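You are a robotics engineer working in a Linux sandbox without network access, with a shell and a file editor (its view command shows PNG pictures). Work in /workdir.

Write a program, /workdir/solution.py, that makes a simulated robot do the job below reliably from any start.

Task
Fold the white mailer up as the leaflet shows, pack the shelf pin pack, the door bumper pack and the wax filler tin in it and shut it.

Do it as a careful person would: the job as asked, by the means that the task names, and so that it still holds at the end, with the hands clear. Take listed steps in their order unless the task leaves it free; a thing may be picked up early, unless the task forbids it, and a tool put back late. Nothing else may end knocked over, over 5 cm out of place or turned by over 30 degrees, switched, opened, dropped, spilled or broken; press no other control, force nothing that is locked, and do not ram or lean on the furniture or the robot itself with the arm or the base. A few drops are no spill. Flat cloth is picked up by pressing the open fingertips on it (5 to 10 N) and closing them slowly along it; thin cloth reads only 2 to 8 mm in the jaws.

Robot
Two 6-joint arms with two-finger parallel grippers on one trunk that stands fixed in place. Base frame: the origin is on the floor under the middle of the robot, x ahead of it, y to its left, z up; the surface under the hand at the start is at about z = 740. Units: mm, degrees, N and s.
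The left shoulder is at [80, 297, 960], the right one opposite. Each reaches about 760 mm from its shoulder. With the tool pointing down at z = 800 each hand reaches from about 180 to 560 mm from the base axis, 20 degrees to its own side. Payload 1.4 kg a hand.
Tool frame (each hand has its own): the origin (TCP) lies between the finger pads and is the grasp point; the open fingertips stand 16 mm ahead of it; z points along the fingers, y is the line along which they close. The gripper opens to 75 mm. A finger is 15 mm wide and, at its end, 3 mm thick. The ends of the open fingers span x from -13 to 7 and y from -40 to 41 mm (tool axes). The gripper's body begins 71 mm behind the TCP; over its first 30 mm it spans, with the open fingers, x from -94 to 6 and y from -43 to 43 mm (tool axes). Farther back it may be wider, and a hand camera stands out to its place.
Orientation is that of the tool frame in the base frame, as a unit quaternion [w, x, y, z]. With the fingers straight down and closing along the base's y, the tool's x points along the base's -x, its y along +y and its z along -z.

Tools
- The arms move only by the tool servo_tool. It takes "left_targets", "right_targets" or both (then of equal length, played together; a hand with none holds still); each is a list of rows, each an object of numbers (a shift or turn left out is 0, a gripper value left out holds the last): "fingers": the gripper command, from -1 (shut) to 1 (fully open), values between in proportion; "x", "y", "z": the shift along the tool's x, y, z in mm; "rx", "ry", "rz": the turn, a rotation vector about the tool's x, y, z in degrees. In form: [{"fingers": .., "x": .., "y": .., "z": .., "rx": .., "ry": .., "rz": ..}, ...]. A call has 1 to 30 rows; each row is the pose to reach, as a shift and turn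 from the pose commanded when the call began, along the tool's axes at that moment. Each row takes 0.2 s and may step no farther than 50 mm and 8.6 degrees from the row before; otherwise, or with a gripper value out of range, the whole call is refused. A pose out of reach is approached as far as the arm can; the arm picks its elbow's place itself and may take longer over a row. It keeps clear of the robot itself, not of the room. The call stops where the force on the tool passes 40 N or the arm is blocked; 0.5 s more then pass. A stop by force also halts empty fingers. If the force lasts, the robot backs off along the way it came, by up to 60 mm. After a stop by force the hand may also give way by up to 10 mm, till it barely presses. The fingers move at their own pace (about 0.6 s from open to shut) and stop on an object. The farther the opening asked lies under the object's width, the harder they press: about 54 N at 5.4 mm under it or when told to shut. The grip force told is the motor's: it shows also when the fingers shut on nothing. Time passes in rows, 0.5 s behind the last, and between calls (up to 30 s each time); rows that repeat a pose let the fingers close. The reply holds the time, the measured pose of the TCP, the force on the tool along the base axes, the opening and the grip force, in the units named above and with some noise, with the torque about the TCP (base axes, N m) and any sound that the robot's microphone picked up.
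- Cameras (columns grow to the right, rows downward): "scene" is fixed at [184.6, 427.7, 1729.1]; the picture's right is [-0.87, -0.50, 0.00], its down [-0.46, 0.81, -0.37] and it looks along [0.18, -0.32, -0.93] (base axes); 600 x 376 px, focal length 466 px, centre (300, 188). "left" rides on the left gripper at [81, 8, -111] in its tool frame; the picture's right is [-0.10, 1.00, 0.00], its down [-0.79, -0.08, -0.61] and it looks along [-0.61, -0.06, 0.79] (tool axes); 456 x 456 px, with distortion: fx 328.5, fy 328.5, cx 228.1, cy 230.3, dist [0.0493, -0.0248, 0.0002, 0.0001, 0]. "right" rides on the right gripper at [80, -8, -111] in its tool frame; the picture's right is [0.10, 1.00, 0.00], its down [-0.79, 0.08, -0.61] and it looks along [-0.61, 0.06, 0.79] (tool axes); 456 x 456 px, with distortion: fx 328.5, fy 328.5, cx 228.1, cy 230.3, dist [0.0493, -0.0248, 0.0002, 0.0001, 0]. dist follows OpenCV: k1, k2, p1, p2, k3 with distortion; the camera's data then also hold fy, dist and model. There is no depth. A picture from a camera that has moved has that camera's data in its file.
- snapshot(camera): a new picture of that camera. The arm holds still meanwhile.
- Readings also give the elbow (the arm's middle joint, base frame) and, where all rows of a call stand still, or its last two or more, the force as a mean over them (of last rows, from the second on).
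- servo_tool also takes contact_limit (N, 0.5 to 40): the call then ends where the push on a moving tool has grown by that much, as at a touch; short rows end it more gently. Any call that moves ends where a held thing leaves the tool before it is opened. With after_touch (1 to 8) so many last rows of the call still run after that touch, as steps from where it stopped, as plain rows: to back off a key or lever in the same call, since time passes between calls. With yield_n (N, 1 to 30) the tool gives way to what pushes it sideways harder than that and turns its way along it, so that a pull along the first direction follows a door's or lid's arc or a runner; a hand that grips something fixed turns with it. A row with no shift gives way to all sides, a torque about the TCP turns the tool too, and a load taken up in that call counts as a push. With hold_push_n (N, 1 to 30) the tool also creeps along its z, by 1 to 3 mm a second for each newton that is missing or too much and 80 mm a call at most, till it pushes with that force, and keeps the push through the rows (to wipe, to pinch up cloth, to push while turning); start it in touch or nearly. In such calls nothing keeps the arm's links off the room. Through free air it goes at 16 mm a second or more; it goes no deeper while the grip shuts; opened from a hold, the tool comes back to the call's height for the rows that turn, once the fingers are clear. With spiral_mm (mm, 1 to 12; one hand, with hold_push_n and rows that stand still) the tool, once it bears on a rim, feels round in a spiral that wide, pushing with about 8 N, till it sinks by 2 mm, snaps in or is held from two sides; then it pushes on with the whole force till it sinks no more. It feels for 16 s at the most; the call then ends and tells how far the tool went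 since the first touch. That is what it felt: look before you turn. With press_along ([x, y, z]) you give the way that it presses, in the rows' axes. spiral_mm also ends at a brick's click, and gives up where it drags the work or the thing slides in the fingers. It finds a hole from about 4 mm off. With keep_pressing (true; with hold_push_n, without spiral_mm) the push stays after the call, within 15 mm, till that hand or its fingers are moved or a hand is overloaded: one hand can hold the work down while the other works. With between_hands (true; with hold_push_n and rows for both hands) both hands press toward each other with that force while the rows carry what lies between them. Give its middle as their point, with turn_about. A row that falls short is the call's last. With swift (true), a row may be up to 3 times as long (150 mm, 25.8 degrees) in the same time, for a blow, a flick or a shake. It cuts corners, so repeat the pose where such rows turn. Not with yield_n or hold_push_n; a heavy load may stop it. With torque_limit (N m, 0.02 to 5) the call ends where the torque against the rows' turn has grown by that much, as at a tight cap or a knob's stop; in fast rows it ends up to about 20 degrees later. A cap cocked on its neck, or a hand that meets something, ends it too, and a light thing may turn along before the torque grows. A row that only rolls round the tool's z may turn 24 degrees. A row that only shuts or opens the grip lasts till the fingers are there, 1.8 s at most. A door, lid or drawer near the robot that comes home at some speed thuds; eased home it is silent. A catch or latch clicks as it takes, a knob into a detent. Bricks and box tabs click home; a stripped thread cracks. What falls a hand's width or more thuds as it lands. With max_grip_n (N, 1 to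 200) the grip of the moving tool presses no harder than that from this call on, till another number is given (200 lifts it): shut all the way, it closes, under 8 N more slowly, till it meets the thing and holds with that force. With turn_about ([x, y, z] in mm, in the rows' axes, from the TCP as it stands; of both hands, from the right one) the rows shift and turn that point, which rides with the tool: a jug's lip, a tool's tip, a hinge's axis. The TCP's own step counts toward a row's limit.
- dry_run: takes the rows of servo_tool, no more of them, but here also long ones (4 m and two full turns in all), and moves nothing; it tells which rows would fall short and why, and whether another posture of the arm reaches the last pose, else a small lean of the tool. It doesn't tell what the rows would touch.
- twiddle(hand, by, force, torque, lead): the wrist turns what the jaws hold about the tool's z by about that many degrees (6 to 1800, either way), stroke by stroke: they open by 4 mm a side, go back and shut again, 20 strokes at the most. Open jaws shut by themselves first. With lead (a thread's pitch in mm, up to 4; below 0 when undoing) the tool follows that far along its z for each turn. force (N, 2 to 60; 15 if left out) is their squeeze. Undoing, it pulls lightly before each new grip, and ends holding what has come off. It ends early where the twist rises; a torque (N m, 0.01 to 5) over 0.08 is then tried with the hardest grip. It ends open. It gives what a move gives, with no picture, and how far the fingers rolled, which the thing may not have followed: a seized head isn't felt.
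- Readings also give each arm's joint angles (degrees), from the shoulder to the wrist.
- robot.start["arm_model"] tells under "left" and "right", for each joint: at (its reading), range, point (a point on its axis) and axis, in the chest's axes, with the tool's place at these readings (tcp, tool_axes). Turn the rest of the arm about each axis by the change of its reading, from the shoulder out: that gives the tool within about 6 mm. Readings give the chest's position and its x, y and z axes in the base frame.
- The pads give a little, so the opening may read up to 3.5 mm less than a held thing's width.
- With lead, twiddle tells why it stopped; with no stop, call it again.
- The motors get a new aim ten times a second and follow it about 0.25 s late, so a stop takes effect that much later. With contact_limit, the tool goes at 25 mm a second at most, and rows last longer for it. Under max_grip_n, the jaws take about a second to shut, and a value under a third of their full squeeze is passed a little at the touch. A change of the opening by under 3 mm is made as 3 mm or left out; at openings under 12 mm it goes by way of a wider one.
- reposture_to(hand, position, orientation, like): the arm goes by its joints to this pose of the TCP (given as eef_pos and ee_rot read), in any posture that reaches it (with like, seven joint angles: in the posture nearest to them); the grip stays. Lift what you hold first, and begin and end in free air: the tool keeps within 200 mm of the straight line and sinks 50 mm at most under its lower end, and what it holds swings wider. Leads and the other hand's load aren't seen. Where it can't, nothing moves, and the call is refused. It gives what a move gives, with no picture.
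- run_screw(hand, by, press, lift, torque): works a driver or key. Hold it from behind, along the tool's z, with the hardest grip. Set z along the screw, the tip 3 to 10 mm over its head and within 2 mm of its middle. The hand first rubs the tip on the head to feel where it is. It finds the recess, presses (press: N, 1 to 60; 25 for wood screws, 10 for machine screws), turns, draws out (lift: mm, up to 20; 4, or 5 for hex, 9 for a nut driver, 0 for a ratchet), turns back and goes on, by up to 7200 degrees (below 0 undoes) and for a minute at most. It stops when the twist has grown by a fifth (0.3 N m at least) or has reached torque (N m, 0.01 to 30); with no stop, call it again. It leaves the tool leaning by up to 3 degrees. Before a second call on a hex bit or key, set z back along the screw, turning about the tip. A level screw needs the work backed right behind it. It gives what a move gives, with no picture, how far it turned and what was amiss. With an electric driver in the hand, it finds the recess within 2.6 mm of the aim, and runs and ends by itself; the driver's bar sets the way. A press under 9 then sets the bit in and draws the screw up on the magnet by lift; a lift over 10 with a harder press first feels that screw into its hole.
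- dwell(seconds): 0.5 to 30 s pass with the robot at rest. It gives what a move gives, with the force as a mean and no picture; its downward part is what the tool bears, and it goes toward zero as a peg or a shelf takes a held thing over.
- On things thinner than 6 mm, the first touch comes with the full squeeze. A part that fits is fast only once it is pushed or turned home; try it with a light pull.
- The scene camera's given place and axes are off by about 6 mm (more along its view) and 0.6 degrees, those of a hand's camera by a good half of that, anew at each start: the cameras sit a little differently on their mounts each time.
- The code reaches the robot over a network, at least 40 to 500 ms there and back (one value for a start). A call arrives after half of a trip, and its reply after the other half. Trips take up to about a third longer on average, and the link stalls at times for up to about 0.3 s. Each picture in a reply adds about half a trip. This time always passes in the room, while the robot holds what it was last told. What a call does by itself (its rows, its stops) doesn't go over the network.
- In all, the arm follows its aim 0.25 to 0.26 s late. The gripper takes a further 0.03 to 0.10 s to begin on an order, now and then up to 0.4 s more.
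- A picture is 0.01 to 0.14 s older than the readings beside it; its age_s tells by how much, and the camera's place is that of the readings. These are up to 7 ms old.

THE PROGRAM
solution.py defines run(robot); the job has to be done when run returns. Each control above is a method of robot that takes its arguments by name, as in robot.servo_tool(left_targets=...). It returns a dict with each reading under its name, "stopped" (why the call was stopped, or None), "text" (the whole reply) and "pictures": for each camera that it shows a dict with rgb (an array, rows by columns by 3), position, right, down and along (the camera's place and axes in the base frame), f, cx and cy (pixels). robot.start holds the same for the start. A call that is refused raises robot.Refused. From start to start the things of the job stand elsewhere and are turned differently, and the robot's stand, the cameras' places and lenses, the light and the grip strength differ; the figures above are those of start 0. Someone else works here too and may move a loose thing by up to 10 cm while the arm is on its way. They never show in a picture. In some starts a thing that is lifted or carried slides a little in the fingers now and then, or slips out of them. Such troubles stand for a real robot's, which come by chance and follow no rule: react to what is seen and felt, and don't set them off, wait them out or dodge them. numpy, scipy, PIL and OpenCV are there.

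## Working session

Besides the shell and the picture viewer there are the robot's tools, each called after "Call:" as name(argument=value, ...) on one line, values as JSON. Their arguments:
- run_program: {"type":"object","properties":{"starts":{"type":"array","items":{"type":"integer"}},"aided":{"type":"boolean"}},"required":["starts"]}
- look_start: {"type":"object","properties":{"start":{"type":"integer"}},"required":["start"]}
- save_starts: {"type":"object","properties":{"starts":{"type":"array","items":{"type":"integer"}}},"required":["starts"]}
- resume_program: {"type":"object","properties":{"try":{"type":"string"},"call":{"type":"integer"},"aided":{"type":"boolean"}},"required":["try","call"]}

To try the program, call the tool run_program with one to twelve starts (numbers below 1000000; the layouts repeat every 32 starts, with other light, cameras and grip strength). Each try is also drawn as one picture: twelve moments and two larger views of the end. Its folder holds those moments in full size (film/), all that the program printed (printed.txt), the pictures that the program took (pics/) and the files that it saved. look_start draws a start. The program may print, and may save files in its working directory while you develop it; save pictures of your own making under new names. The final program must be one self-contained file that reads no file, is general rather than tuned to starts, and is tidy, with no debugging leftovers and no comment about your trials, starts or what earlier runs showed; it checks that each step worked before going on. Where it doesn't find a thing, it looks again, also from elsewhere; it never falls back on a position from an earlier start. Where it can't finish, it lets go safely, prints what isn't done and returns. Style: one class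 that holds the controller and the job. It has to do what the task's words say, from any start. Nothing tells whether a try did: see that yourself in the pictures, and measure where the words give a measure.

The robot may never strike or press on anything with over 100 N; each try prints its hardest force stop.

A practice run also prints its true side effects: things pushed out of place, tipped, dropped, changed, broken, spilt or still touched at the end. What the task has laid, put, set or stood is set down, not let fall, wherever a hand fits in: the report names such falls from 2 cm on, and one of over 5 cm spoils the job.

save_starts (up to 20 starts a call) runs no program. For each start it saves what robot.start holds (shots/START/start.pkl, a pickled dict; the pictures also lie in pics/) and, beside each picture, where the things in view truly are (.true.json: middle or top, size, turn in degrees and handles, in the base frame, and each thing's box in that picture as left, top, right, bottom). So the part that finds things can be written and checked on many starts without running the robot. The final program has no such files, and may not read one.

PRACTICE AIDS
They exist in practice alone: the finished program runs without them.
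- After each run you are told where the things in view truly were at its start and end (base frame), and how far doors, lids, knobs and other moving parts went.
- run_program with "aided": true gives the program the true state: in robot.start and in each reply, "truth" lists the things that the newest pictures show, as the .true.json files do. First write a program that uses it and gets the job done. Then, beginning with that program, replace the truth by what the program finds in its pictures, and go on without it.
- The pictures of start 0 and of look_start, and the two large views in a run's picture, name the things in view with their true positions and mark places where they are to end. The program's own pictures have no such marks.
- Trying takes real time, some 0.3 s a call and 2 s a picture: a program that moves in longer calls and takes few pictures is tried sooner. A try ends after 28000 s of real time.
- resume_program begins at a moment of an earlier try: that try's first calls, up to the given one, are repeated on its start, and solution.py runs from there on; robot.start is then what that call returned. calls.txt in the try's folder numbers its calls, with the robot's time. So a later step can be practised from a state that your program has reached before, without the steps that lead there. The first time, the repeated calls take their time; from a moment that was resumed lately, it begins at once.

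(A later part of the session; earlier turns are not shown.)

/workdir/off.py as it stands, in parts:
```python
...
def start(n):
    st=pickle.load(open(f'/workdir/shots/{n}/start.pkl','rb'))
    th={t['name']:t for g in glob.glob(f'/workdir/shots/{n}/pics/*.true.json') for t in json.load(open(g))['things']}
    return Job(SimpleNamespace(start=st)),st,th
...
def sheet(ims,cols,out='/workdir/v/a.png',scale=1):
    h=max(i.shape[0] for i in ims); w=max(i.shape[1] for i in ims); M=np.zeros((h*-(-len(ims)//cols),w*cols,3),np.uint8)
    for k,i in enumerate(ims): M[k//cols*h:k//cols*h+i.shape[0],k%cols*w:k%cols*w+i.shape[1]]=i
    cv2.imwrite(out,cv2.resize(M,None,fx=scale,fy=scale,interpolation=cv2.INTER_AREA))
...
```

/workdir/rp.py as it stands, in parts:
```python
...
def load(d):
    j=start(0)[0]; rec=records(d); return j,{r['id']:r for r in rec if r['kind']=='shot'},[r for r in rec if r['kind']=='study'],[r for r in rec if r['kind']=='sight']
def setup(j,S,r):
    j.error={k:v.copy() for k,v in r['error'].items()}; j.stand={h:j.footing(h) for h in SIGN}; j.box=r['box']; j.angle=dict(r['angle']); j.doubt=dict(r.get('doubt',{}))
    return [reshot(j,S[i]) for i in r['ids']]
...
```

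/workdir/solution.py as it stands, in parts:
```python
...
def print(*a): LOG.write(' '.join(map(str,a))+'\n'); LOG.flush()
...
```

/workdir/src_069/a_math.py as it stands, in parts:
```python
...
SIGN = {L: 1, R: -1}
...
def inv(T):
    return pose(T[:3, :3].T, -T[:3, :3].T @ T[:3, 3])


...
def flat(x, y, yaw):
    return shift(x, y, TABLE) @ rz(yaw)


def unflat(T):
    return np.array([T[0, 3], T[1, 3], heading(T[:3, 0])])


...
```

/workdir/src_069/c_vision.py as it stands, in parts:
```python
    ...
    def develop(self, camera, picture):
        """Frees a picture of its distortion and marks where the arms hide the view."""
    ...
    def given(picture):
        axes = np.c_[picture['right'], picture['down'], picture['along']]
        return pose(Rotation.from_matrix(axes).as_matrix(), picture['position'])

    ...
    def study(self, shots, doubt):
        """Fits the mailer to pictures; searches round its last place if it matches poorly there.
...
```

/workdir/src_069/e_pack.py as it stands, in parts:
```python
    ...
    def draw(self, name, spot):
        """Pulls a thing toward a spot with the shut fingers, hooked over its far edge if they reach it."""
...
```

View /workdir/v/a.png

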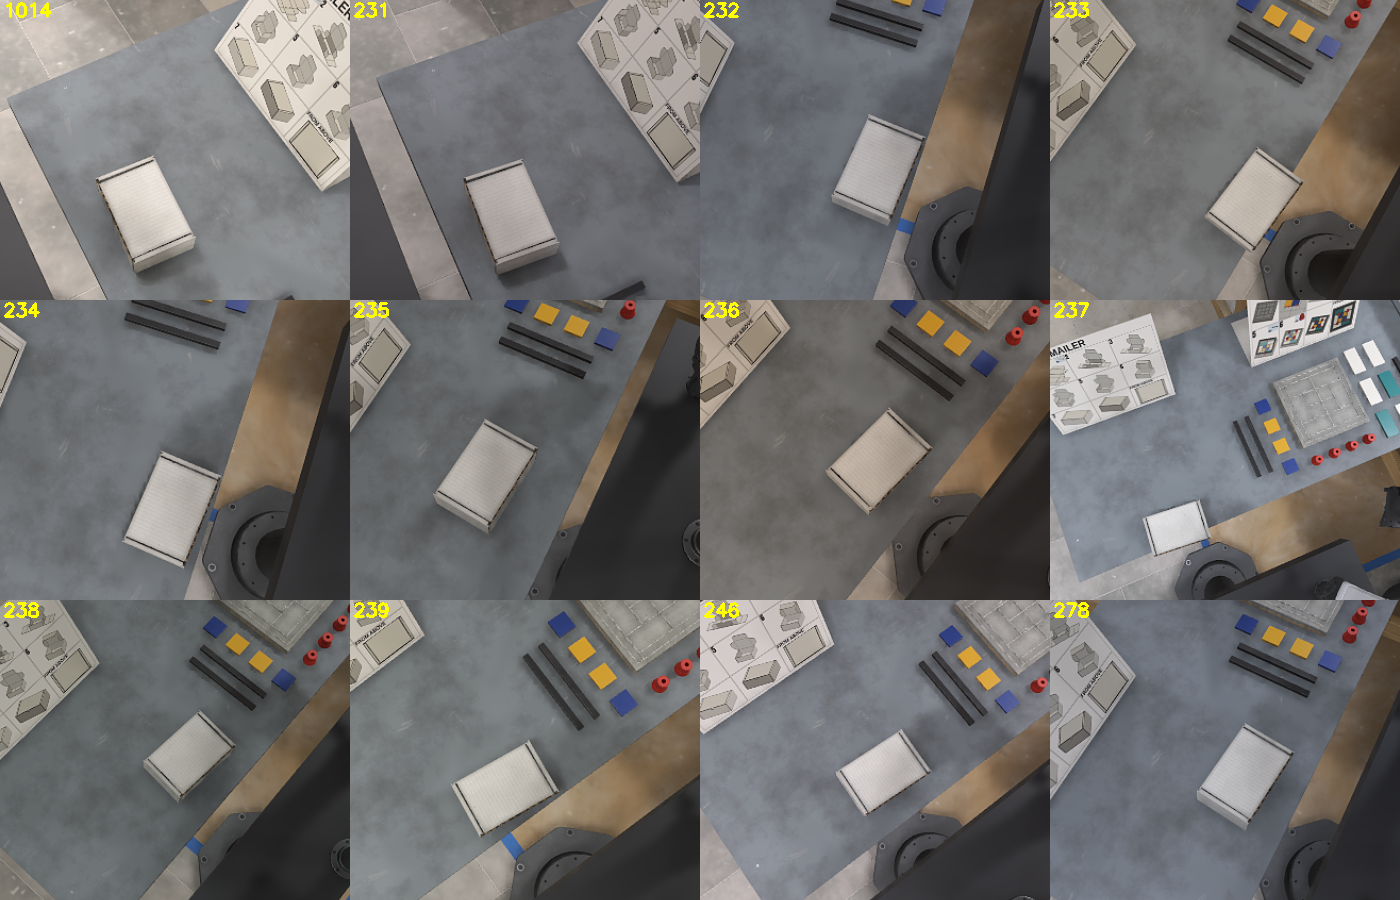

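```bash
cd /workdir; for d in runs/068_* runs/070_*; do echo "${d#runs/} $(grep -E '\(62, 128|\(74, 112|\(36, 132' $d/log.txt | sed -E 's/^\[[0-9]+\] //; s/ F\[[^]]*\]//; s/ B\([^)]*\)//;s/\(([0-9]+), [0-9]+, 36\) l/\1:/' | tr '\n' '|' | cut -c1-200)"; done
```

```text
068_start217 36: [4 2 145] e[4 5 13] g31.1/2 lid:26 tuck:124|62: [4 -30 106] e[4 -4 8] g32.4/2 lid:56 tuck:120|74: [2 -39 79] e[2 -4 1] g40.0/1 lid:72 tuck:102|
068_start218 36: [3 -2 143] e[3 0 10] g30.4/3 lid:31|62: [2 -34 99] e[2 -8 1] g31.6/3 lid:62 tuck:113|74: [-1 -42 72] e[-1 -6 -6] g42.3/0 lid:76 tuck:100|
068_start219 36: [4 2 144] e[4 4 11] g30.1/3 tuck:130 lid:28|62: [4 -33 101] e[4 -7 3] g32.8/3 tuck:126 lid:60|74: [1 -44 74] e[1 -8 -4] g41.9/2 tuck:104 lid:77|
068_start220 36: [3 4 147] e[3 6 15] g30.1/2 lid:24 tuck:128|62: [3 -29 103] e[3 -3 5] g32.2/3 lid:57|74: [1 -38 77] e[1 -3 -2] g40.5/3 lid:74 tuck:110|
068_start221 36: [3 4 146] e[3 6 13] g30.1/2 lid:27|62: [2 -30 103] e[2 -4 5] g32.4/3 lid:59 tuck:123|74: [-2 -40 75] e[-2 -4 -4] g42.6/4 lid:76 tuck:102|
068_start222 36: [2 -2 141] e[2 2 10] g29.8/3 lid:30 tuck:125|62: [2 -33 99] e[2 -7 1] g32.2/4 lid:61 tuck:120|74: [1 -43 72] e[1 -8 -6] g40.2/3 lid:77 tuck:100|
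068_start223 36: [4 4 145] e[4 6 13] g31.5/2 lid:26 tuck:125|62: [4 -30 105] e[4 -4 7] g31.8/4 lid:57 tuck:120|74: [3 -41 77] e[3 -6 -1] g41.8/0 lid:73 tuck:102|
068_start224 36: [4 4 145] e[4 6 12] g31.0/3 lid:27|62: [1 -25 104] e[1 1 6] g31.8/4 lid:57|74: [0 -38 76] e[0 -3 -2] g40.7/2 lid:74 tuck:106|
068_start225 36: [3 4 145] e[3 6 12] g31.0/2 lid:26 tuck:131|62: [2 -32 98] e[2 -6 0] g32.2/3 lid:62 tuck:127|74: [-2 -40 75] e[-2 -5 -3] g42.1/2 lid:76 tuck:109|
068_start226 36: [3 5 145] e[3 7 13] g30.8/3 lid:25|62: [3 -28 102] e[3 -3 4] g31.9/3 lid:58 tuck:128|74: [-1 -40 73] e[-1 -5 -5] g39.9/3 lid:77 tuck:111|
068_start227 36: [2 8 143] e[2 10 11] g29.8/2 lid:24|62: [1 -25 104] e[1 1 6] g31.8/4 lid:55 tuck:129|74: [-2 -38 75] e[-2 -3 -3] g40.1/2 lid:74 tuck:108|
068_start228 36: [5 5 145] e[5 7 12] g29.9/3 lid:26|62: [5 -30 104] e[5 -4 6] g32.5/3 lid:58 tuck:122|74: [3 -40 78] e[3 -5 0] g40.5/2 li:100 lid:74 tuck:104|
070_start1014 36: [6 2 144] e[6 5 12] g31.8/4 lid:26|62: [7 -29 106] e[7 -3 8] g31.8/3 lid:56|74: [6 -43 76] e[6 -8 -2] g40.6/2 lid:76 tuck:105|
070_start231 36: [2 1 144] e[2 3 12] g30.1/3 lid:28|62: [2 -33 99] e[2 -7 1] g32.5/3 lid:61 tuck:121|74: [0 -44 72] e[0 -9 -6] g41.8/0 lid:77 tuck:100|
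070_start232 36: [5 3 143] e[5 5 11] g30.5/3 lid:26|62: [4 -31 103] e[4 -5 5] g32.7/3 tuck:121 lid:58|74: [0 -43 74] e[0 -8 -4] g41.9/0 tuck:101 lid:75|
070_start233 36: [3 6 142] e[3 8 10] g31.7/2 lid:24 tuck:133|62: [2 -27 104] e[2 -1 6] g31.8/3 lid:55 tuck:130|74: [-1 -41 75] e[-1 -6 -3] g40.6/2 lid:74 tuck:110|
070_start234 36: [7 4 143] e[7 7 11] g29.7/3 lid:26|62: [6 -29 104] e[6 -3 6] g31.9/3 lid:57 tuck:124|74: [4 -42 75] e[4 -7 -4] g42.9/1 lid:75 tuck:101|
070_start235 36: [2 0 143] e[2 2 10] g29.6/2 lid:30 tuck:122|62: [0 -32 96] e[0 -6 -2] g31.8/3 lid:64 tuck:115|74: [-2 -39 73] e[-2 -4 -5] g41.6/0 lid:76 tuck:100|
070_start236 36: [4 3 144] e[4 5 12] g29.9/3 lid:27|62: [3 -31 100] e[3 -5 2] g32.6/3 lid:61 tuck:122|74: [2 -41 75] e[2 -6 -3] g40.1/2 lid:76 tuck:105|
070_start237 36: [3 -4 146] e[3 -1 14] g30.4/3 lid:30|62: [3 -36 99] e[3 -11 1] g33.0/1 lid:62 tuck:104|74: [3 -41 80] e[3 -6 2] g40.3/1 lid:71 tuck:103|
070_start238 36: [3 2 143] e[3 4 10] g30.7/3 lid:28 tuck:128|62: [2 -29 100] e[2 -3 2] g31.8/3 lid:61 tuck:126|74: [-1 -41 71] e[-1 -6 -7] g43.3/2 lid:78 tuck:101|
070_start239 36: [4 4 146] e[4 6 13] g30.0/2 lid:25|62: [4 -30 105] e[4 -4 7] g31.9/3 lid:57 tuck:122|74: [2 -42 78] e[2 -7 0] g40.1/1 lid:73 tuck:102|
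070_start246 36: [2 -2 141] e[2 0 9] g29.7/3 lid:31|62: [0 -35 102] e[0 -9 4] g31.9/4 lid:61 tuck:121|74: [-2 -48 75] e[-2 -13 -4] g42.7/1 lid:76 tuck:100|
070_start278 36: [5 2 147] e[5 4 14] g31.0/2 lid:25|62: [2 -33 104] e[2 -7 6] g31.7/4 lid:58 tuck:118|74: [1 -44 80] e[1 -9 1] g41.6/1 lid:72 tuck:103|
```

```bash
cd /workdir; python3 - <<'E'
import re
for d,a,b in(('069_start1014',575,610),('070_start1014',633,661)):
    t={int(l.split()[0]):(float(l.split()[1]),l.split()[3][:4]) for l in open(f'runs/{d}/calls.txt') if l[0].isdigit()}
    print(d,' '.join(f'{k}:{t[k][0]-t[k-1][0]:.1f}{"" if t[k][1]=="serv" else t[k][1]}' for k in range(a,b+1) if k in t))
E
cat runs/059*/solution.py | head -40; grep -n "def let_go" -A14 src/d_steps.py
```

```text
069_start1014 575:1.0 576:0.2snap 577:0.4snap 578:0.4snap 579:3.1 580:3.0 581:1.1 582:1.0 583:2.1 584:1.0 585:1.0 586:2.8 587:4.4 588:2.4 589:1.2 590:1.4 591:1.4 592:1.1 593:1.0 594:0.9 595:1.6 596:4.3 597:2.6 598:1.4 599:1.4 600:1.2 601:1.6 602:1.6 603:3.6 604:1.6 605:0.3snap 606:10.3 607:0.2snap 608:0.4snap 609:2.0snap 610:0.5snap
070_start1014 633:0.9 634:0.3snap 635:0.4snap 636:0.4snap 637:1.9 638:3.0 639:1.0 640:0.9 641:2.0 642:2.6 643:4.4 644:3.0 645:1.2 646:1.8 647:3.0 648:2.7 649:1.4 650:1.1 651:3.6 652:2.4 653:1.9 654:2.0 655:2.6 656:3.5 657:1.7 658:0.3snap 659:0.4snap 660:4.5 661:2.6
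def run(robot):
    out=open('log.txt','w')
    for cam in ('scene','left','right'):
        r=robot.snapshot(camera=cam)
        out.write(cam+' '+' '.join(f"{t['name'][13:]}={t['now']:.0f}" for t in r.get('truth',[]) if 'now' in t)+'\n')
    for t in r.get('truth',[]):
        if 'now' not in t: out.write(str({k:t[k] for k in t if k in('name','centre','yaw','tilt')})+'\n')
    out.write(str({k:r[k] for k in r if k.startswith('left')})+'\n')
113:    def let_go(self, hand, gap=26, rise=45):
114-        if norm(self.force[hand]):
115-            self.relax(hand)
116-        self.fingers(hand, gap)
117-        self.move(hand, self.aim(hand) @ shift(z=-rise))
118-
119-    # ---------------------------------------------------------------- folding
120-
121-    def pinch_up(self, hand, name, width, tilt, along=0, lean=0):
122-        """Creases a flap that lies on the table or stands at a slope: one fingertip presses on
123-        the crease, the other takes the flap's edge, and the hand tilts about the first."""
124-        start = self.angle[name]
125-        behind, spare = (2.5, 7) if start < 10 else (5.5, 14)
126-        span = width * cos(start) + behind - 0.5
127-        wide = min(74, span + spare)
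```

```bash
cd /workdir; cat > ex/peek.py <<'E'
def run(robot):
    out=open('log.txt','w')
    out.write(robot.start.get('text','')[:900]+'\n')
    for cam in ('scene','left','right'):
        r=robot.snapshot(camera=cam)
        out.write(cam+' '+' '.join(f"{t['name'][13:]}={t['now']:.0f}" for t in r.get('truth',[]) if 'now' in t)+'\n')
        for t in r.get('truth',[]):
            if t['name']=='white mailer': out.write(str({k:t[k] for k in t if k in('name','centre','yaw','tilt')})+'\n')
E
cp ex/peek.py solution.py
```

```text
(no output)
```

Call:
resume_program(try="069_start1014", call=591, aided=true)

```text
start 1014: the program ran to its end; ended at 1155 s after 3 calls; force stops 0; side effects: wj mailer flap is still touched; wj mailer right dust is still touched; wj mailer right roll is still touched; picture: runs/071_start1014/film.png
truly, at the start (base frame, mm): white mailer middle [391.0, 195.0, 741.0], turned -118.0 degrees; shelf pin pack middle [437.0, -78.0, 749.0], turned 46.0 degrees; white mailer inside top [394.0, 193.0, 743.0], turned -118.0 degrees; door bumper pack middle [349.0, -131.0, 748.0], turned 93.0 degrees; wax filler tin middle [672.0, -63.0, 749.0], turned 55.0 degrees; spin cap middle [320.0, -511.0, 755.0], turned 0.0 degrees; spin cap middle [320.0, -445.0, 755.0], turned 0.0 degrees; blue square tile middle [335.0, -350.0, 745.0], turned -90.0 degrees; white mailer right front ear middle [254.0, 135.0, 741.0], turned to -0.0 degrees (shut 90.0, open 0.0); yellow square tile middle [413.0, -350.0, 745.0], turned -90.0 degrees; setting board middle [505.0, -545.0, 766.0], turned -90.0 degrees; white mailer front wall middle [308.0, 239.0, 741.0], turned to 0.0 degrees (shut 90.0, open 0.0); white mailer right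 outer wall middle [332.0, 84.0, 741.0], turned to 0.0 degrees (shut 90.0, open 0.0); white mailer right wall top middle [315.0, 52.0, 741.0], turned to 0.0 degrees (shut 90.0, open 0.0); yellow square tile middle [491.0, -350.0, 745.0], turned -90.0 degrees; white mailer right inner wall middle [298.0, 21.0, 741.0], turned to 0.0 degrees (shut 90.0, open 0.0)
truly, at the end (base frame, mm): white mailer middle [372.0, 34.0, 741.0], turned -92.0 degrees; shelf pin pack middle [381.0, 75.0, 752.0], turned 87.0 degrees; white mailer inside top [376.0, 34.0, 743.0], turned -92.0 degrees; door bumper pack middle [353.0, 12.0, 751.0], turned 178.0 degrees; wax filler tin middle [404.0, -2.0, 752.0], turned 35.0 degrees; white mailer tuck flap middle [309.0, 37.0, 871.0], turned to 51.1 degrees (shut 90.0, open 0.0); white mailer right lid wing middle [366.0, -44.0, 824.0], turned to 97.2 degrees (shut 90.0, open 0.0); white mailer right wall top middle [368.0, -56.0, 807.0], turned to 77.3 degrees (shut 90.0, open 0.0); white mailer right front ear middle [334.0, -54.0, 773.0], turned to 89.6 degrees (shut 90.0, open 0.0); white mailer right inner wall middle [369.0, -52.0, 776.0], turned to 101.9 degrees (shut 90.0, open 0.0); white mailer right outer wall middle [368.0, -59.0, 774.0], turned to 89.7 degrees (shut 90.0, open 0.0); white mailer lid middle [385.0, 34.0, 843.0], turned to 51.8 degrees (shut 90.0, open 0.0); white mailer front wall middle [311.0, 37.0, 774.0], turned to 89.6 degrees (shut 90.0, open 0.0); white mailer left lid wing middle [373.0, 117.0, 824.0], turned to 89.5 degrees (shut 90.0, open 0.0); white mailer back wall middle [433.0, 32.0, 774.0], turned to 91.2 degrees (shut 90.0, open 0.0); white mailer left inner wall middle [376.0, 121.0, 776.0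], turned to 102.7 degrees (shut 90.0, open 0.0)
truly, parts that move: white mailer right front ear turns from 90 (shut) to 0 (open) degrees: -0 at the start, -38.3 to 153.7 on the way, 89.6 at the end; white mailer front wall turns from 90 (shut) to 0 (open) degrees: 0 at the start, 0 to 150.8 on the way, 89.6 at the end; white mailer right outer wall turns from 90 (shut) to 0 (open) degrees: 0 at the start, -2.8 to 90.4 on the way, 89.7 at the end; white mailer right wall top turns from 90 (shut) to 0 (open) degrees: 0 at the start, -0.4 to 80.6 on the way, 77.3 at the end; white mailer right inner wall turns from 90 (shut) to 0 (open) degrees: 0 at the start, 0 to 138.5 on the way, 101.9 at the end; white mailer left front ear turns from 90 (shut) to 0 (open) degrees: -0 at the start, -38.3 to 153.5 on the way, 89.6 at the end; white mailer left outer wall turns from 90 (shut) to 0 (open) degrees: 0 at the start, -0.1 to 90.4 on the way, 89.7 at the end; white mailer left wall top turns from 90 (shut) to 0 (open) degrees: 0 at the start, -0.3 to 80.4 on the way, 76.5 at the end
```

```bash
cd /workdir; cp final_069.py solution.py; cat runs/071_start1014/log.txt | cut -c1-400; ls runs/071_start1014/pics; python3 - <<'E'
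from PIL import Image
import glob
fs=sorted(glob.glob('runs/071_start1014/pics/*.png'))[-3:]
im=Image.new('RGB',(1520,460))
x=0
for f in fs:
    a=Image.open(f); im.paste(a,(x,0)); x+=a.width
im.save('v/a.png')
E
```

```text
time_s: 1153.9
left_eef_pos: [340.6, 41.2, 884.3]
left_ee_rot: [0.179, 0.696, 0.66, -0.218]
left_force: [-1.3, 0.9, 0.8]
left_mean force: [-1.59, 1.19, 0.34]
left_torque: [-0.02, 0.02, 0.04]
left_finger_gap: 74.6
left_grip_force: 0.1
left_joint angles: [35.4, 17.7, 0.0, 107.7, 37.6, 61.5, -53.3]
left_elbow: [142.0, 242.0, 1211.9]
right_eef_pos: [334.4, -60.5, 819.0]
right_ee_rot: [-0.022, 0.296, 0.822, 0.487]
right_force: [-1.3, 1.1, 0.6]
right_mean force: [-0.52, 0.46, -0.04]
right_torque: [0.05, -0.03, -0.02]
right_finger_gap: 0.0
right_grip_force: 6.3
right_joint angles: [17.3, 30.8, 0.0, 145.4, -38.8, 45.5, 75.0]
right_elbow: [207.9, -253.9, 1187.0]
left joints allow a turn about the tool's z of: [60.0, -180.0]
chest position: [-0.0, -0.0, 960.0]
chest axes: [[1.0, 0.0, 0.0], [0.0, 1.0, 0.0], [0.0, 0.0, 1.0]]
scene tuck flap=51 right lid wing=97 right wall top=77 right front ear=90 right inner wall=102 right outer wall=90 lid=52 right back ear=90 front wall=90 left lid wing=90 left wall top=76 back wall=91
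{'name': 'white mailer', 'centre': [372.0, 34.0, 741.0], 'yaw': -92.0, 'tilt': 0}
left tuck flap=51 right lid wing=97 right wall top=77 right outer wall=90 lid=52 front wall=90 back wall=91
{'name': 'white mailer', 'centre': [372.0, 34.0, 741.0], 'yaw': -92.0, 'tilt': 0}
right tuck flap=51 right lid wing=97 right wall top=77 right front ear=90 right inner wall=102 right outer wall=90 lid=52 front wall=90 left lid wing=90 back wall=91 left inner wall=103
{'name': 'white mailer', 'centre': [372.0, 34.0, 741.0], 'yaw': -92.0, 'tilt': 0}
649_scene.json
649_scene.png
650_left.json
650_left.png
651_right.json
651_right.png
```

View /workdir/v/a.png

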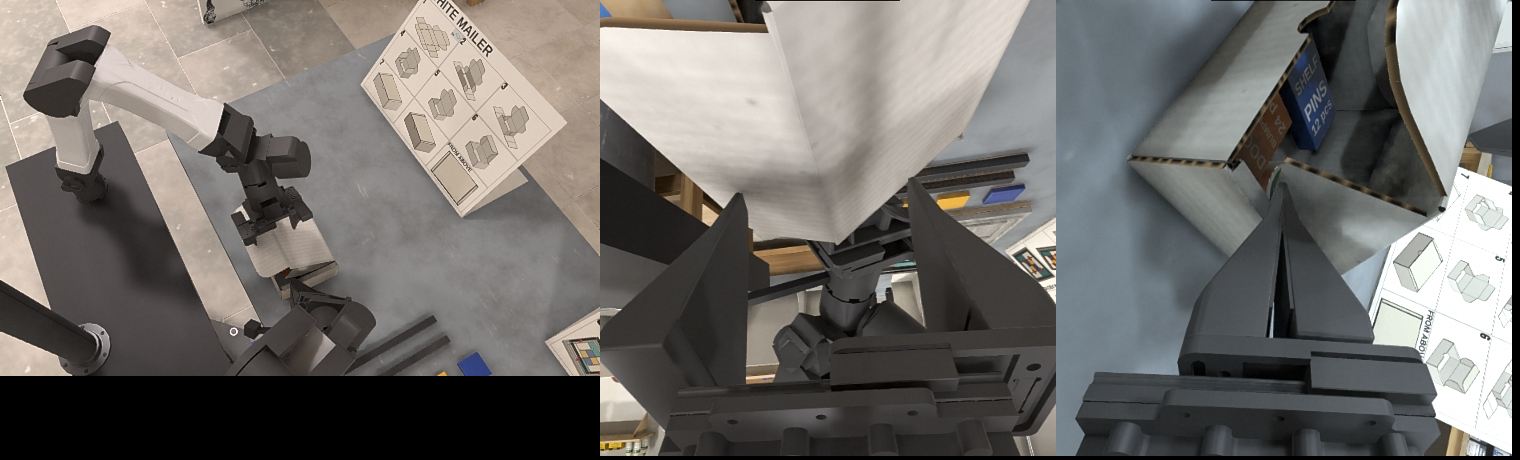

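```bash
cd /workdir; cp ex/peek.py solution.py
```

```text
(no output)
```

Call:
resume_program(try="069_start1014", call=586, aided=true)

```text
start 1014: the program ran to its end; ended at 1144 s after 3 calls; force stops 0; side effects: wj mailer flap is still touched; wj mailer right roll is still touched; picture: runs/072_start1014/film.png
truly, at the start (base frame, mm): white mailer middle [391.0, 195.0, 741.0], turned -118.0 degrees; shelf pin pack middle [437.0, -78.0, 749.0], turned 46.0 degrees; white mailer inside top [394.0, 193.0, 743.0], turned -118.0 degrees; door bumper pack middle [349.0, -131.0, 748.0], turned 93.0 degrees; wax filler tin middle [672.0, -63.0, 749.0], turned 55.0 degrees; spin cap middle [320.0, -511.0, 755.0], turned 0.0 degrees; spin cap middle [320.0, -445.0, 755.0], turned 0.0 degrees; blue square tile middle [335.0, -350.0, 745.0], turned -90.0 degrees; white mailer right front ear middle [254.0, 135.0, 741.0], turned to -0.0 degrees (shut 90.0, open 0.0); yellow square tile middle [413.0, -350.0, 745.0], turned -90.0 degrees; setting board middle [505.0, -545.0, 766.0], turned -90.0 degrees; white mailer front wall middle [308.0, 239.0, 741.0], turned to 0.0 degrees (shut 90.0, open 0.0); white mailer right outer wall middle [332.0, 84.0, 741.0], turned to 0.0 degrees (shut 90.0, open 0.0); white mailer right wall top middle [315.0, 52.0, 741.0], turned to 0.0 degrees (shut 90.0, open 0.0); yellow square tile middle [491.0, -350.0, 745.0], turned -90.0 degrees; white mailer right inner wall middle [298.0, 21.0, 741.0], turned to 0.0 degrees (shut 90.0, open 0.0)
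truly, at the end (base frame, mm): white mailer middle [372.0, 34.0, 741.0], turned -92.0 degrees; shelf pin pack middle [381.0, 75.0, 752.0], turned 87.0 degrees; white mailer inside top [376.0, 34.0, 743.0], turned -92.0 degrees; door bumper pack middle [353.0, 12.0, 751.0], turned 178.0 degrees; wax filler tin middle [404.0, -1.0, 752.0], turned 35.0 degrees; white mailer tuck flap middle [393.0, 34.0, 943.0], turned to 44.0 degrees (shut 90.0, open 0.0); white mailer right wall top middle [368.0, -55.0, 807.0], turned to 77.3 degrees (shut 90.0, open 0.0); white mailer right front ear middle [334.0, -54.0, 773.0], turned to 90.0 degrees (shut 90.0, open 0.0); white mailer right inner wall middle [369.0, -52.0, 776.0], turned to 101.9 degrees (shut 90.0, open 0.0); white mailer right outer wall middle [368.0, -59.0, 774.0], turned to 90.0 degrees (shut 90.0, open 0.0); white mailer right lid wing middle [396.0, -49.0, 863.0], turned to 89.8 degrees (shut 90.0, open 0.0); white mailer lid middle [424.0, 32.0, 866.0], turned to 6.9 degrees (shut 90.0, open 0.0); white mailer front wall middle [311.0, 37.0, 774.0], turned to 89.6 degrees (shut 90.0, open 0.0); white mailer left lid wing middle [403.0, 115.0, 863.0], turned to 89.5 degrees (shut 90.0, open 0.0); white mailer back wall middle [433.0, 32.0, 774.0], turned to 91.2 degrees (shut 90.0, open 0.0); white mailer left wall top middle [376.0, 125.0, 807.0], turned to 76.5 degrees (shut 90.0, open 0.0)
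truly, parts that move: white mailer right front ear turns from 90 (shut) to 0 (open) degrees: -0 at the start, -38.3 to 153.7 on the way, 90 at the end; white mailer front wall turns from 90 (shut) to 0 (open) degrees: 0 at the start, 0 to 150.8 on the way, 89.6 at the end; white mailer right outer wall turns from 90 (shut) to 0 (open) degrees: 0 at the start, -2.8 to 90.4 on the way, 90 at the end; white mailer right wall top turns from 90 (shut) to 0 (open) degrees: 0 at the start, -0.4 to 80.6 on the way, 77.3 at the end; white mailer right inner wall turns from 90 (shut) to 0 (open) degrees: 0 at the start, 0 to 138.5 on the way, 101.9 at the end; white mailer left front ear turns from 90 (shut) to 0 (open) degrees: -0 at the start, -38.3 to 153.5 on the way, 89.6 at the end; white mailer left outer wall turns from 90 (shut) to 0 (open) degrees: 0 at the start, -0.1 to 90.4 on the way, 89.7 at the end; white mailer left wall top turns from 90 (shut) to 0 (open) degrees: 0 at the start, -0.3 to 80.4 on the way, 76.5 at the end
```

```bash
cd /workdir; cat runs/072_start1014/log.txt | cut -c1-200 | head -12; cat > pk.py <<'E'
from PIL import Image
import glob,sys
fs=sorted(glob.glob(f'runs/{sys.argv[1]}*/pics/*.png'))[-3:]
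im=Image.new('RGB',(1520,460))
x=0
for f in fs:
    a=Image.open(f); im.paste(a,(x,0)); x+=a.width
im.save('v/a.png')
E
python3 pk.py 072
```

```text
time_s: 1143.1
left_eef_pos: [416.8, 39.3, 959.2]
left_ee_rot: [0.234, 0.703, 0.652, -0.159]
left_force: [3.1, -0.9, 1.1]
left_torque: [-0.01, 0.04, -0.06]
left_finger_gap: 42.1
left_grip_force: 0.0
left_joint angles: [31.6, 21.8, 0.0, 85.3, 50.3, 65.5, -57.8]
left_elbow: [159.9, 238.2, 1204.8]
right_eef_pos: [334.9, -61.2, 816.6]
right_ee_rot: [-0.018, 0.298, 0.823, 0.483]
right_force: [-2.3, 0.0, 10.6]
```

View /workdir/v/a.png

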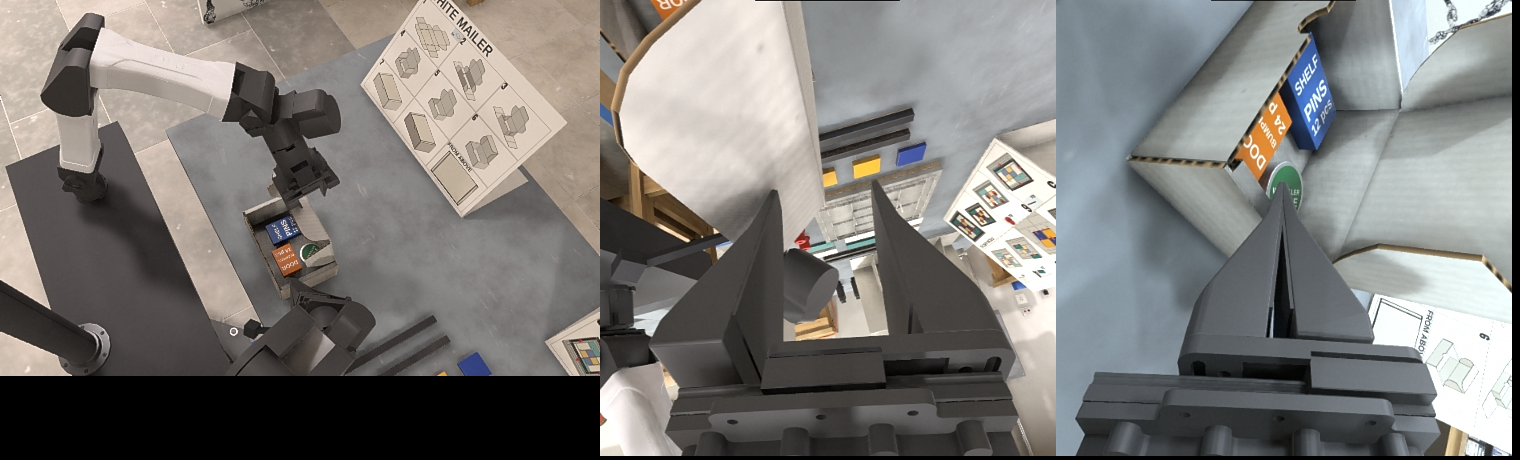

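```bash
cd /workdir; cp final_069.py solution.py; cat t78.py | head -40; cat off.py | head -50; ls runs/069_start1014/pics | sed -n '/^5[6-9]\|^6[0-3]/p' | grep png | tr '\n' ' '; cat runs/069_start1014/pics/6*_left.json | head -c 700
```

```text
from rp import *
for d in sys.argv[1:]:
    j,S,T,_=load(d)
    for i,r in enumerate(T):
        if r['who']=='recover' and len(r['ids'])==1 and r['angle']['lid']>10:
            out=[]; nxt=T[i+1]
            for lid in (0,25,50,91):
                shots=setup(j,S,r); j.angle['lid']=lid; t0=time.time()
                try: s=j.study(shots,16)
                except Trouble: s=0
                e=unflat(j.box)-nxt['B'][:3]-r['bias']
                out.append(f"{lid}:{s:.2f} e{e.round()} lid={j.angle['lid']:.0f}")
            print(d,r['ids'][0][0],'true',nxt['truth'].get('lid'),nxt['truth'].get('tuck'),' | '.join(out))
# offline access to the sources
import glob,pickle,json,time,sys
exec(''.join(open(f).read() for f in sorted(glob.glob('/workdir/src/[a-f]_*.py'))))
np.set_printoptions(precision=1,suppress=True,linewidth=200)
def start(n):
    st=pickle.load(open(f'/workdir/shots/{n}/start.pkl','rb'))
    th={t['name']:t for g in glob.glob(f'/workdir/shots/{n}/pics/*.true.json') for t in json.load(open(g))['things']}
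    return Job(SimpleNamespace(start=st)),st,th
def draw(j,shot,S=1,text=''):
    im=np.clip(shot.rgb[...,::-1],0,255).astype(np.uint8).copy(); im[shot.free==0]=im[shot.free==0]*np.array([.8,.8,1])+np.array([0,0,0])
    cs,_=cv2.findContours(shot.free,cv2.RETR_LIST,cv2.CHAIN_APPROX_NONE); cv2.drawContours(im,cs,-1,(160,0,160),1)
    im=cv2.resize(im,None,fx=S,fy=S,interpolation=cv2.INTER_CUBIC)
    C=j.viewpoint(shot); o,P,g=visible_edges(j.frames(),shot,C)
    if len(o):
        uv=pixels(shot,C,P)[0]; off,cl,fr=steps_near(shot,uv,unit(g@C[:3,:2]),6); met=((abs(off)<2)&(cl>.1)).any(1)
        for p,m,f in zip(uv,met,fr):
            if f: cv2.circle(im,tuple((((p+.5)*S-.5)*8).round().astype(int).tolist()),10,(0,220,0) if m else (0,0,255),-1,cv2.LINE_AA,3)
    cv2.putText(im,text,(3,14),0,.5,(0,255,255),1)
    return im
def sheet(ims,cols,out='/workdir/v/a.png',scale=1):
    h=max(i.shape[0] for i in ims); w=max(i.shape[1] for i in ims); M=np.zeros((h*-(-len(ims)//cols),w*cols,3),np.uint8)
    for k,i in enumerate(ims): M[k//cols*h:k//cols*h+i.shape[0],k%cols*w:k%cols*w+i.shape[1]]=i
    cv2.imwrite(out,cv2.resize(M,None,fx=scale,fy=scale,interpolation=cv2.INTER_AREA))
def records(d):
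    f=open(f'/workdir/runs/{d}/rec.pkl','rb'); out=[]
    while True:
        try: out.append(pickle.load(f))
        except EOFError: return out
def reshot(j,r):
    j.reply=r['reply']; j.sent=r['sent']; j.bracket=r['bracket']; s=j.develop(r['cam'],{**r['p'],'rgb':cv2.imdecode(r['p']['rgb'],1)}); s.r=r; s.id=r['id']; return s
563_scene.png 564_right.png 569_scene.png 570_left.png 577_scene.png 578_left.png 580_scene.png 581_right.png 589_scene.png 590_left.png 598_scene.png 599_left.png 602_scene.png 603_left.png 611_scene.png 612_left.png 613_right.png {"position": [464.4, 276.7, 1019.7], "right": [0.9882, -0.1109, -0.1057], "down": [0.0787, -0.2246, 0.9712], "along": [-0.1315, -0.9681, -0.2132], "f": 328.5, "cx": 228.1, "cy": 230.3, "fy": 328.5, "dist": [0.0493, -0.0248, 0.0002, 0.0001, 0], "model": "radial", "age_s": 0.019}{"position": [358.5, 177.9, 999.6], "right": [0.6386, -0.1233, 0.7595], "down": [-0.7675, -0.1741, 0.617], "along": [0.0561, -0.977, -0.2059], "f": 328.5, "cx": 228.1, "cy": 230.3, "fy": 328.5, "dist": [0.0493, -0.0248, 0.0002, 0.0001, 0], "model": "radial", "age_s": 0.037}{"position": [261.5, 141.7, 1064.8], "right": [0.749, 0.6624, -0.0134], "down": [0.4734, -0.521, 0.7103], "along": [0.4635, -0.5384, -0.7038], "f": 
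```

```bash
cd /workdir; cat rp.py | head -30; ls runs/069_start1014/pics | grep png | tail -40 | tr '\n' ' '; grep -c snapshot runs/069_start1014/calls.txt; ls runs/069_start1014/pics | grep -c png; grep snapshot runs/069_start1014/calls.txt | tail -40 | cut -d' ' -f1 | tr '\n' ' '
```

```text
# replay recorded looks:  rp.py dir... [-dCALL,CALL draws]
from off import *
def short(n): return ''.join(w[0] for w in n.split()) if ' ' in n else n
def load(d):
    j=start(0)[0]; rec=records(d); return j,{r['id']:r for r in rec if r['kind']=='shot'},[r for r in rec if r['kind']=='study'],[r for r in rec if r['kind']=='sight']
def setup(j,S,r):
    j.error={k:v.copy() for k,v in r['error'].items()}; j.stand={h:j.footing(h) for h in SIGN}; j.box=r['box']; j.angle=dict(r['angle']); j.doubt=dict(r.get('doubt',{}))
    return [reshot(j,S[i]) for i in r['ids']]
def replay(j,S,r,verbose=True):
    shots=setup(j,S,r); o=''; bad=False
    try: j.study(shots,r['arg'])
    except Trouble: o='LOST'; bad=True
    e=unflat(j.box)-r['B'][:3]-r['bias']; e[2]=wrap(e[2])
    if abs(e).max()>3.2: o+=f' e{e}'; bad=True
    for k in r['doubt']:
        d=j.angle[k]-r['truth'].get(k,np.nan)
        if abs(d)>max(3,j.doubt[k]) or (r['doubt'][k]>4 and j.doubt[k]>4 and k in r['truth']): o+=f' {short(k)}={j.angle[k]:.0f}({d:+.0f}~{j.doubt[k]:.0f})'; bad=True
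    if bad and verbose: print(r['ids'][-1][0],r['who'],o)
    return shots,bad
if __name__=='__main__':
    dr=[int(c) for a in sys.argv if a[:2]=='-d' for c in a[2:].split(',')]; ims=[]
    for d in [a for a in sys.argv[1:] if a[0]!='-']:
        j,S,T,_=load(d); print('#',d)
        for r in T:
            if r['bias'] is None or (dr and r['ids'][-1][0] not in dr) or not r['doubt']: continue
            shots,bad=replay(j,S,r)
            if dr: ims+=[draw(j,s,1,f'{s.id}') for s in shots[::-1]]
    if ims: sheet(ims,4,scale=.8 if len(ims)>2 else 1)
581_right.png 589_scene.png 590_left.png 598_scene.png 599_left.png 602_scene.png 603_left.png 611_scene.png 612_left.png 613_right.png 640_scene.png 642_scene.png 643_left.png 644_scene.png 645_left.png 647_scene.png 648_left.png 650_scene.png 651_left.png 653_scene.png 654_left.png 665_scene.png 666_right.png 695_scene.png 696_left.png 706_scene.png 708_scene.png 709_left.png 710_scene.png 711_left.png 722_scene.png 723_right.png 731_scene.png 732_left.png 736_scene.png 737_left.png 739_scene.png 740_left.png 742_scene.png 743_left.png 183
186
546 554 555 563 564 567 568 576 577 578 605 607 608 609 610 612 613 615 616 618 619 630 631 660 661 671 673 674 675 676 687 688 696 697 701 702 704 705 707 708 
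```

```bash
cd /workdir; cat > t80.py <<'E'
from rp import *
j,S,T,_=load('070_start1014')
r=[r for r in T if r['who']=='step_tuck'][-1]
ref=setup(j,S,r)
def pic(n):
    f=glob.glob(f'runs/069_start1014/pics/{n}_*.png')[0]; cam=f.split('_')[-1][:-4]
    p=json.load(open(f[:-3]+'json')); p['rgb']=cv2.imread(f)[...,::-1].copy(); return cam,p
P=dict(pic(n) for n in (611,612,613))
rep=dict(j.reply)
for h in SIGN:
    T_=j.given(P[h])@inv(j.bracket[h]); q=Rotation.from_matrix(T_[:3,:3]).as_quat()
    rep[h+'_eef_pos']=T_[:3,3]; rep[h+'_ee_rot']=[q[3],*q[:3]]; j.sent[h]=T_
j.reply=rep
shots=[j.develop(c,P[c]) for c in ('scene',L,R)]
print('bias',r['bias'],'prior',r['doubt'],unflat(r['box']))
for db in ((0,0,0),(3,0,0),(-3,0,0),(0,0,2)):
    for s in shots: s.wobble[:]=0
    j.box=flat(*(np.array([372,34,-92])+r['bias']+db)); j.angle=dict(r['angle']); j.doubt=dict(r['doubt'])
    print(j.study(shots,5),unflat(j.box)-r['bias'],j.angle['lid'],j.angle['tuck'],j.doubt,[s.wobble for s in shots][1])
sheet([draw(j,s) for s in shots],3)
E
python3 t80.py
```

```text
bias [ 0.4 -2.3  0. ] prior {'lid': 4, 'tuck': 8} [378.6  31.7 -93.6]
0.5965463108320251 [375.2  36.1 -92.8] 0 46 {'lid': 4, 'tuck': 8} [0. 0. 0. 0. 0. 0.]
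0.60062893081761 [375.3  36.1 -92.8] 0 46 {'lid': 4, 'tuck': 8} [-1.3  0.4  0.9 -0.1 -0.1 -0.1]
0.5990566037735849 [375.2  36.2 -92.8] 0 46 {'lid': 4, 'tuck': 8} [0. 0. 0. 0. 0. 0.]
0.5949764521193093 [375.2  36.2 -92.8] 0 46 {'lid': 4, 'tuck': 8} [0. 0. 0. 0. 0. 0.]
```

View /workdir/v/a.png

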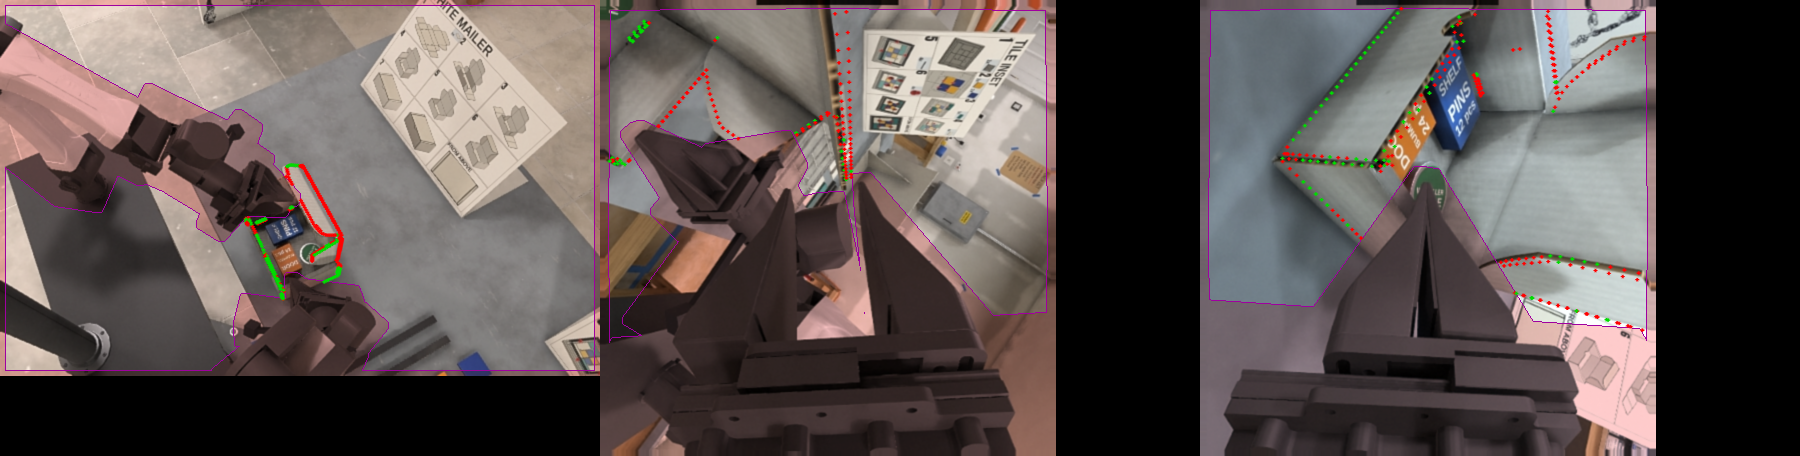

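```bash
cd /workdir; cat > t81.py <<'E'
from rp import *
for d in sorted(glob.glob('runs/068_*')+glob.glob('runs/070_*')):
    j,S,T,_=load(d[5:])
    rs=[r for r in T if r['who']=='step_tuck' and len(r['ids'])==3]
    if not rs: continue
    r=rs[0]; shots=setup(j,S,r); s=j.study(shots,5); tr=r['truth']
    e=unflat(j.box)-r['B'][:3]-r['bias']
    print(d[5:],f"{s:.2f} lid {j.angle['lid']:.1f}~{j.doubt['lid']} true {tr.get('lid',np.nan):.1f} tuck {j.angle['tuck']:.0f}~{j.doubt['tuck']} true {tr.get('tuck',np.nan):.0f} e{e.round(1)} back {tr.get('back')} {j.angle['back']:.1f}")
E
python3 t81.py
```

```text
068_start217 0.64 lid 3.5~2 true 1.4 tuck 41~2 true 42 e[-0.9  1.5 -0.6] back 90.9 90.0
068_start218 0.67 lid 0.0~4 true 1.3 tuck 46~8 true 43 e[-1.1  1.4  0.2] back 90.8 90.0
068_start219 0.50 lid 0.0~4 true 1.6 tuck 46~8 true 41 e[ 2.8  0.  -0.5] back 91.0 90.0
068_start220 0.57 lid 4.2~2 true 1.2 tuck 46~8 true 44 e[ 1.7  0.1 -0.9] back 90.5 90.0
068_start221 0.57 lid 0.0~4 true 1.2 tuck 41~2 true 43 e[-0.8  0.5  0.4] back 90.4 90.0
068_start222 0.59 lid 4.2~2 true 1.3 tuck 41~2 true 43 e[-1.2  0.3 -0.1] back 90.8 90.0
068_start223 0.52 lid 0.0~4 true 1.2 tuck 46~8 true 42 e[ 0.6  1.5 -0. ] back 90.5 90.0
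068_start224 0.55 lid 0.0~4 true 1.3 tuck 46~8 true 43 e[-0.8  2.3 -0.6] back 90.4 90.0
068_start225 0.57 lid 0.0~4 true 1.3 tuck 46~8 true 44 e[ 2.5 -0.2 -0.4] back 90.6 90.0
068_start226 0.54 lid 0.0~4 true 1.3 tuck 46~8 true 42 e[ 2.2  0.3 -0.2] back 90.8 90.0
068_start227 0.56 lid 3.7~2 true 1.5 tuck 46~8 true 41 e[2.  2.  0.2] back 90.9 90.0
068_start228 0.57 lid 0.0~4 true 1.3 tuck 46~8 true 43 e[-0.3  0.9  0.1] back 90.5 90.0
070_start1014 0.62 lid 3.9~2 true 1.4 tuck 42~2 true 42 e[ 2.4  2.  -0.9] back 90.8 90.0
070_start231 0.55 lid 0.0~4 true 1.3 tuck 46~8 true 43 e[ 0.4  0.6 -0.6] back 90.8 90.0
070_start232 0.56 lid 3.3~2 true 1.3 tuck 43~2 true 42 e[ 2.2  1.3 -0.1] back 90.9 90.0
070_start233 0.62 lid 0.0~4 true 1.3 tuck 46~8 true 44 e[ 1.9  1.3 -0.5] back 90.8 90.0
070_start234 0.64 lid 3.6~2 true 1.3 tuck 43~2 true 43 e[ 1.2 -0.3 -0.2] back 90.7 90.0
070_start235 0.62 lid 0.0~4 true 1.3 tuck 44~2 true 44 e[-2.4  1.2  0.5] back 90.2 90.0
070_start236 0.56 lid 0.0~4 true 1.3 tuck 46~8 true 43 e[ 1.9  0.2 -0.3] back 90.6 90.0
070_start237 0.62 lid 4.0~2 true 1.2 tuck 46~8 true 43 e[-0.5  2.3 -0.3] back 90.8 90.0
070_start238 0.59 lid 0.0~4 true 1.3 tuck 46~8 true 44 e[-1.6  1.3 -1. ] back 90.8 90.0
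070_start239 0.58 lid 0.0~4 true 1.3 tuck 46~8 true 44 e[2.2 1.2 0.1] back 90.8 90.0
070_start246 0.58 lid 0.0~4 true 1.2 tuck 46~8 true 41 e[ 0.1  2.9 -0.3] back 90.8 90.0
070_start278 0.55 lid 0.0~4 true 1.2 tuck 40~2 true 42 e[ 0.6  4.1 -0.3] back 90.9 90.0
```

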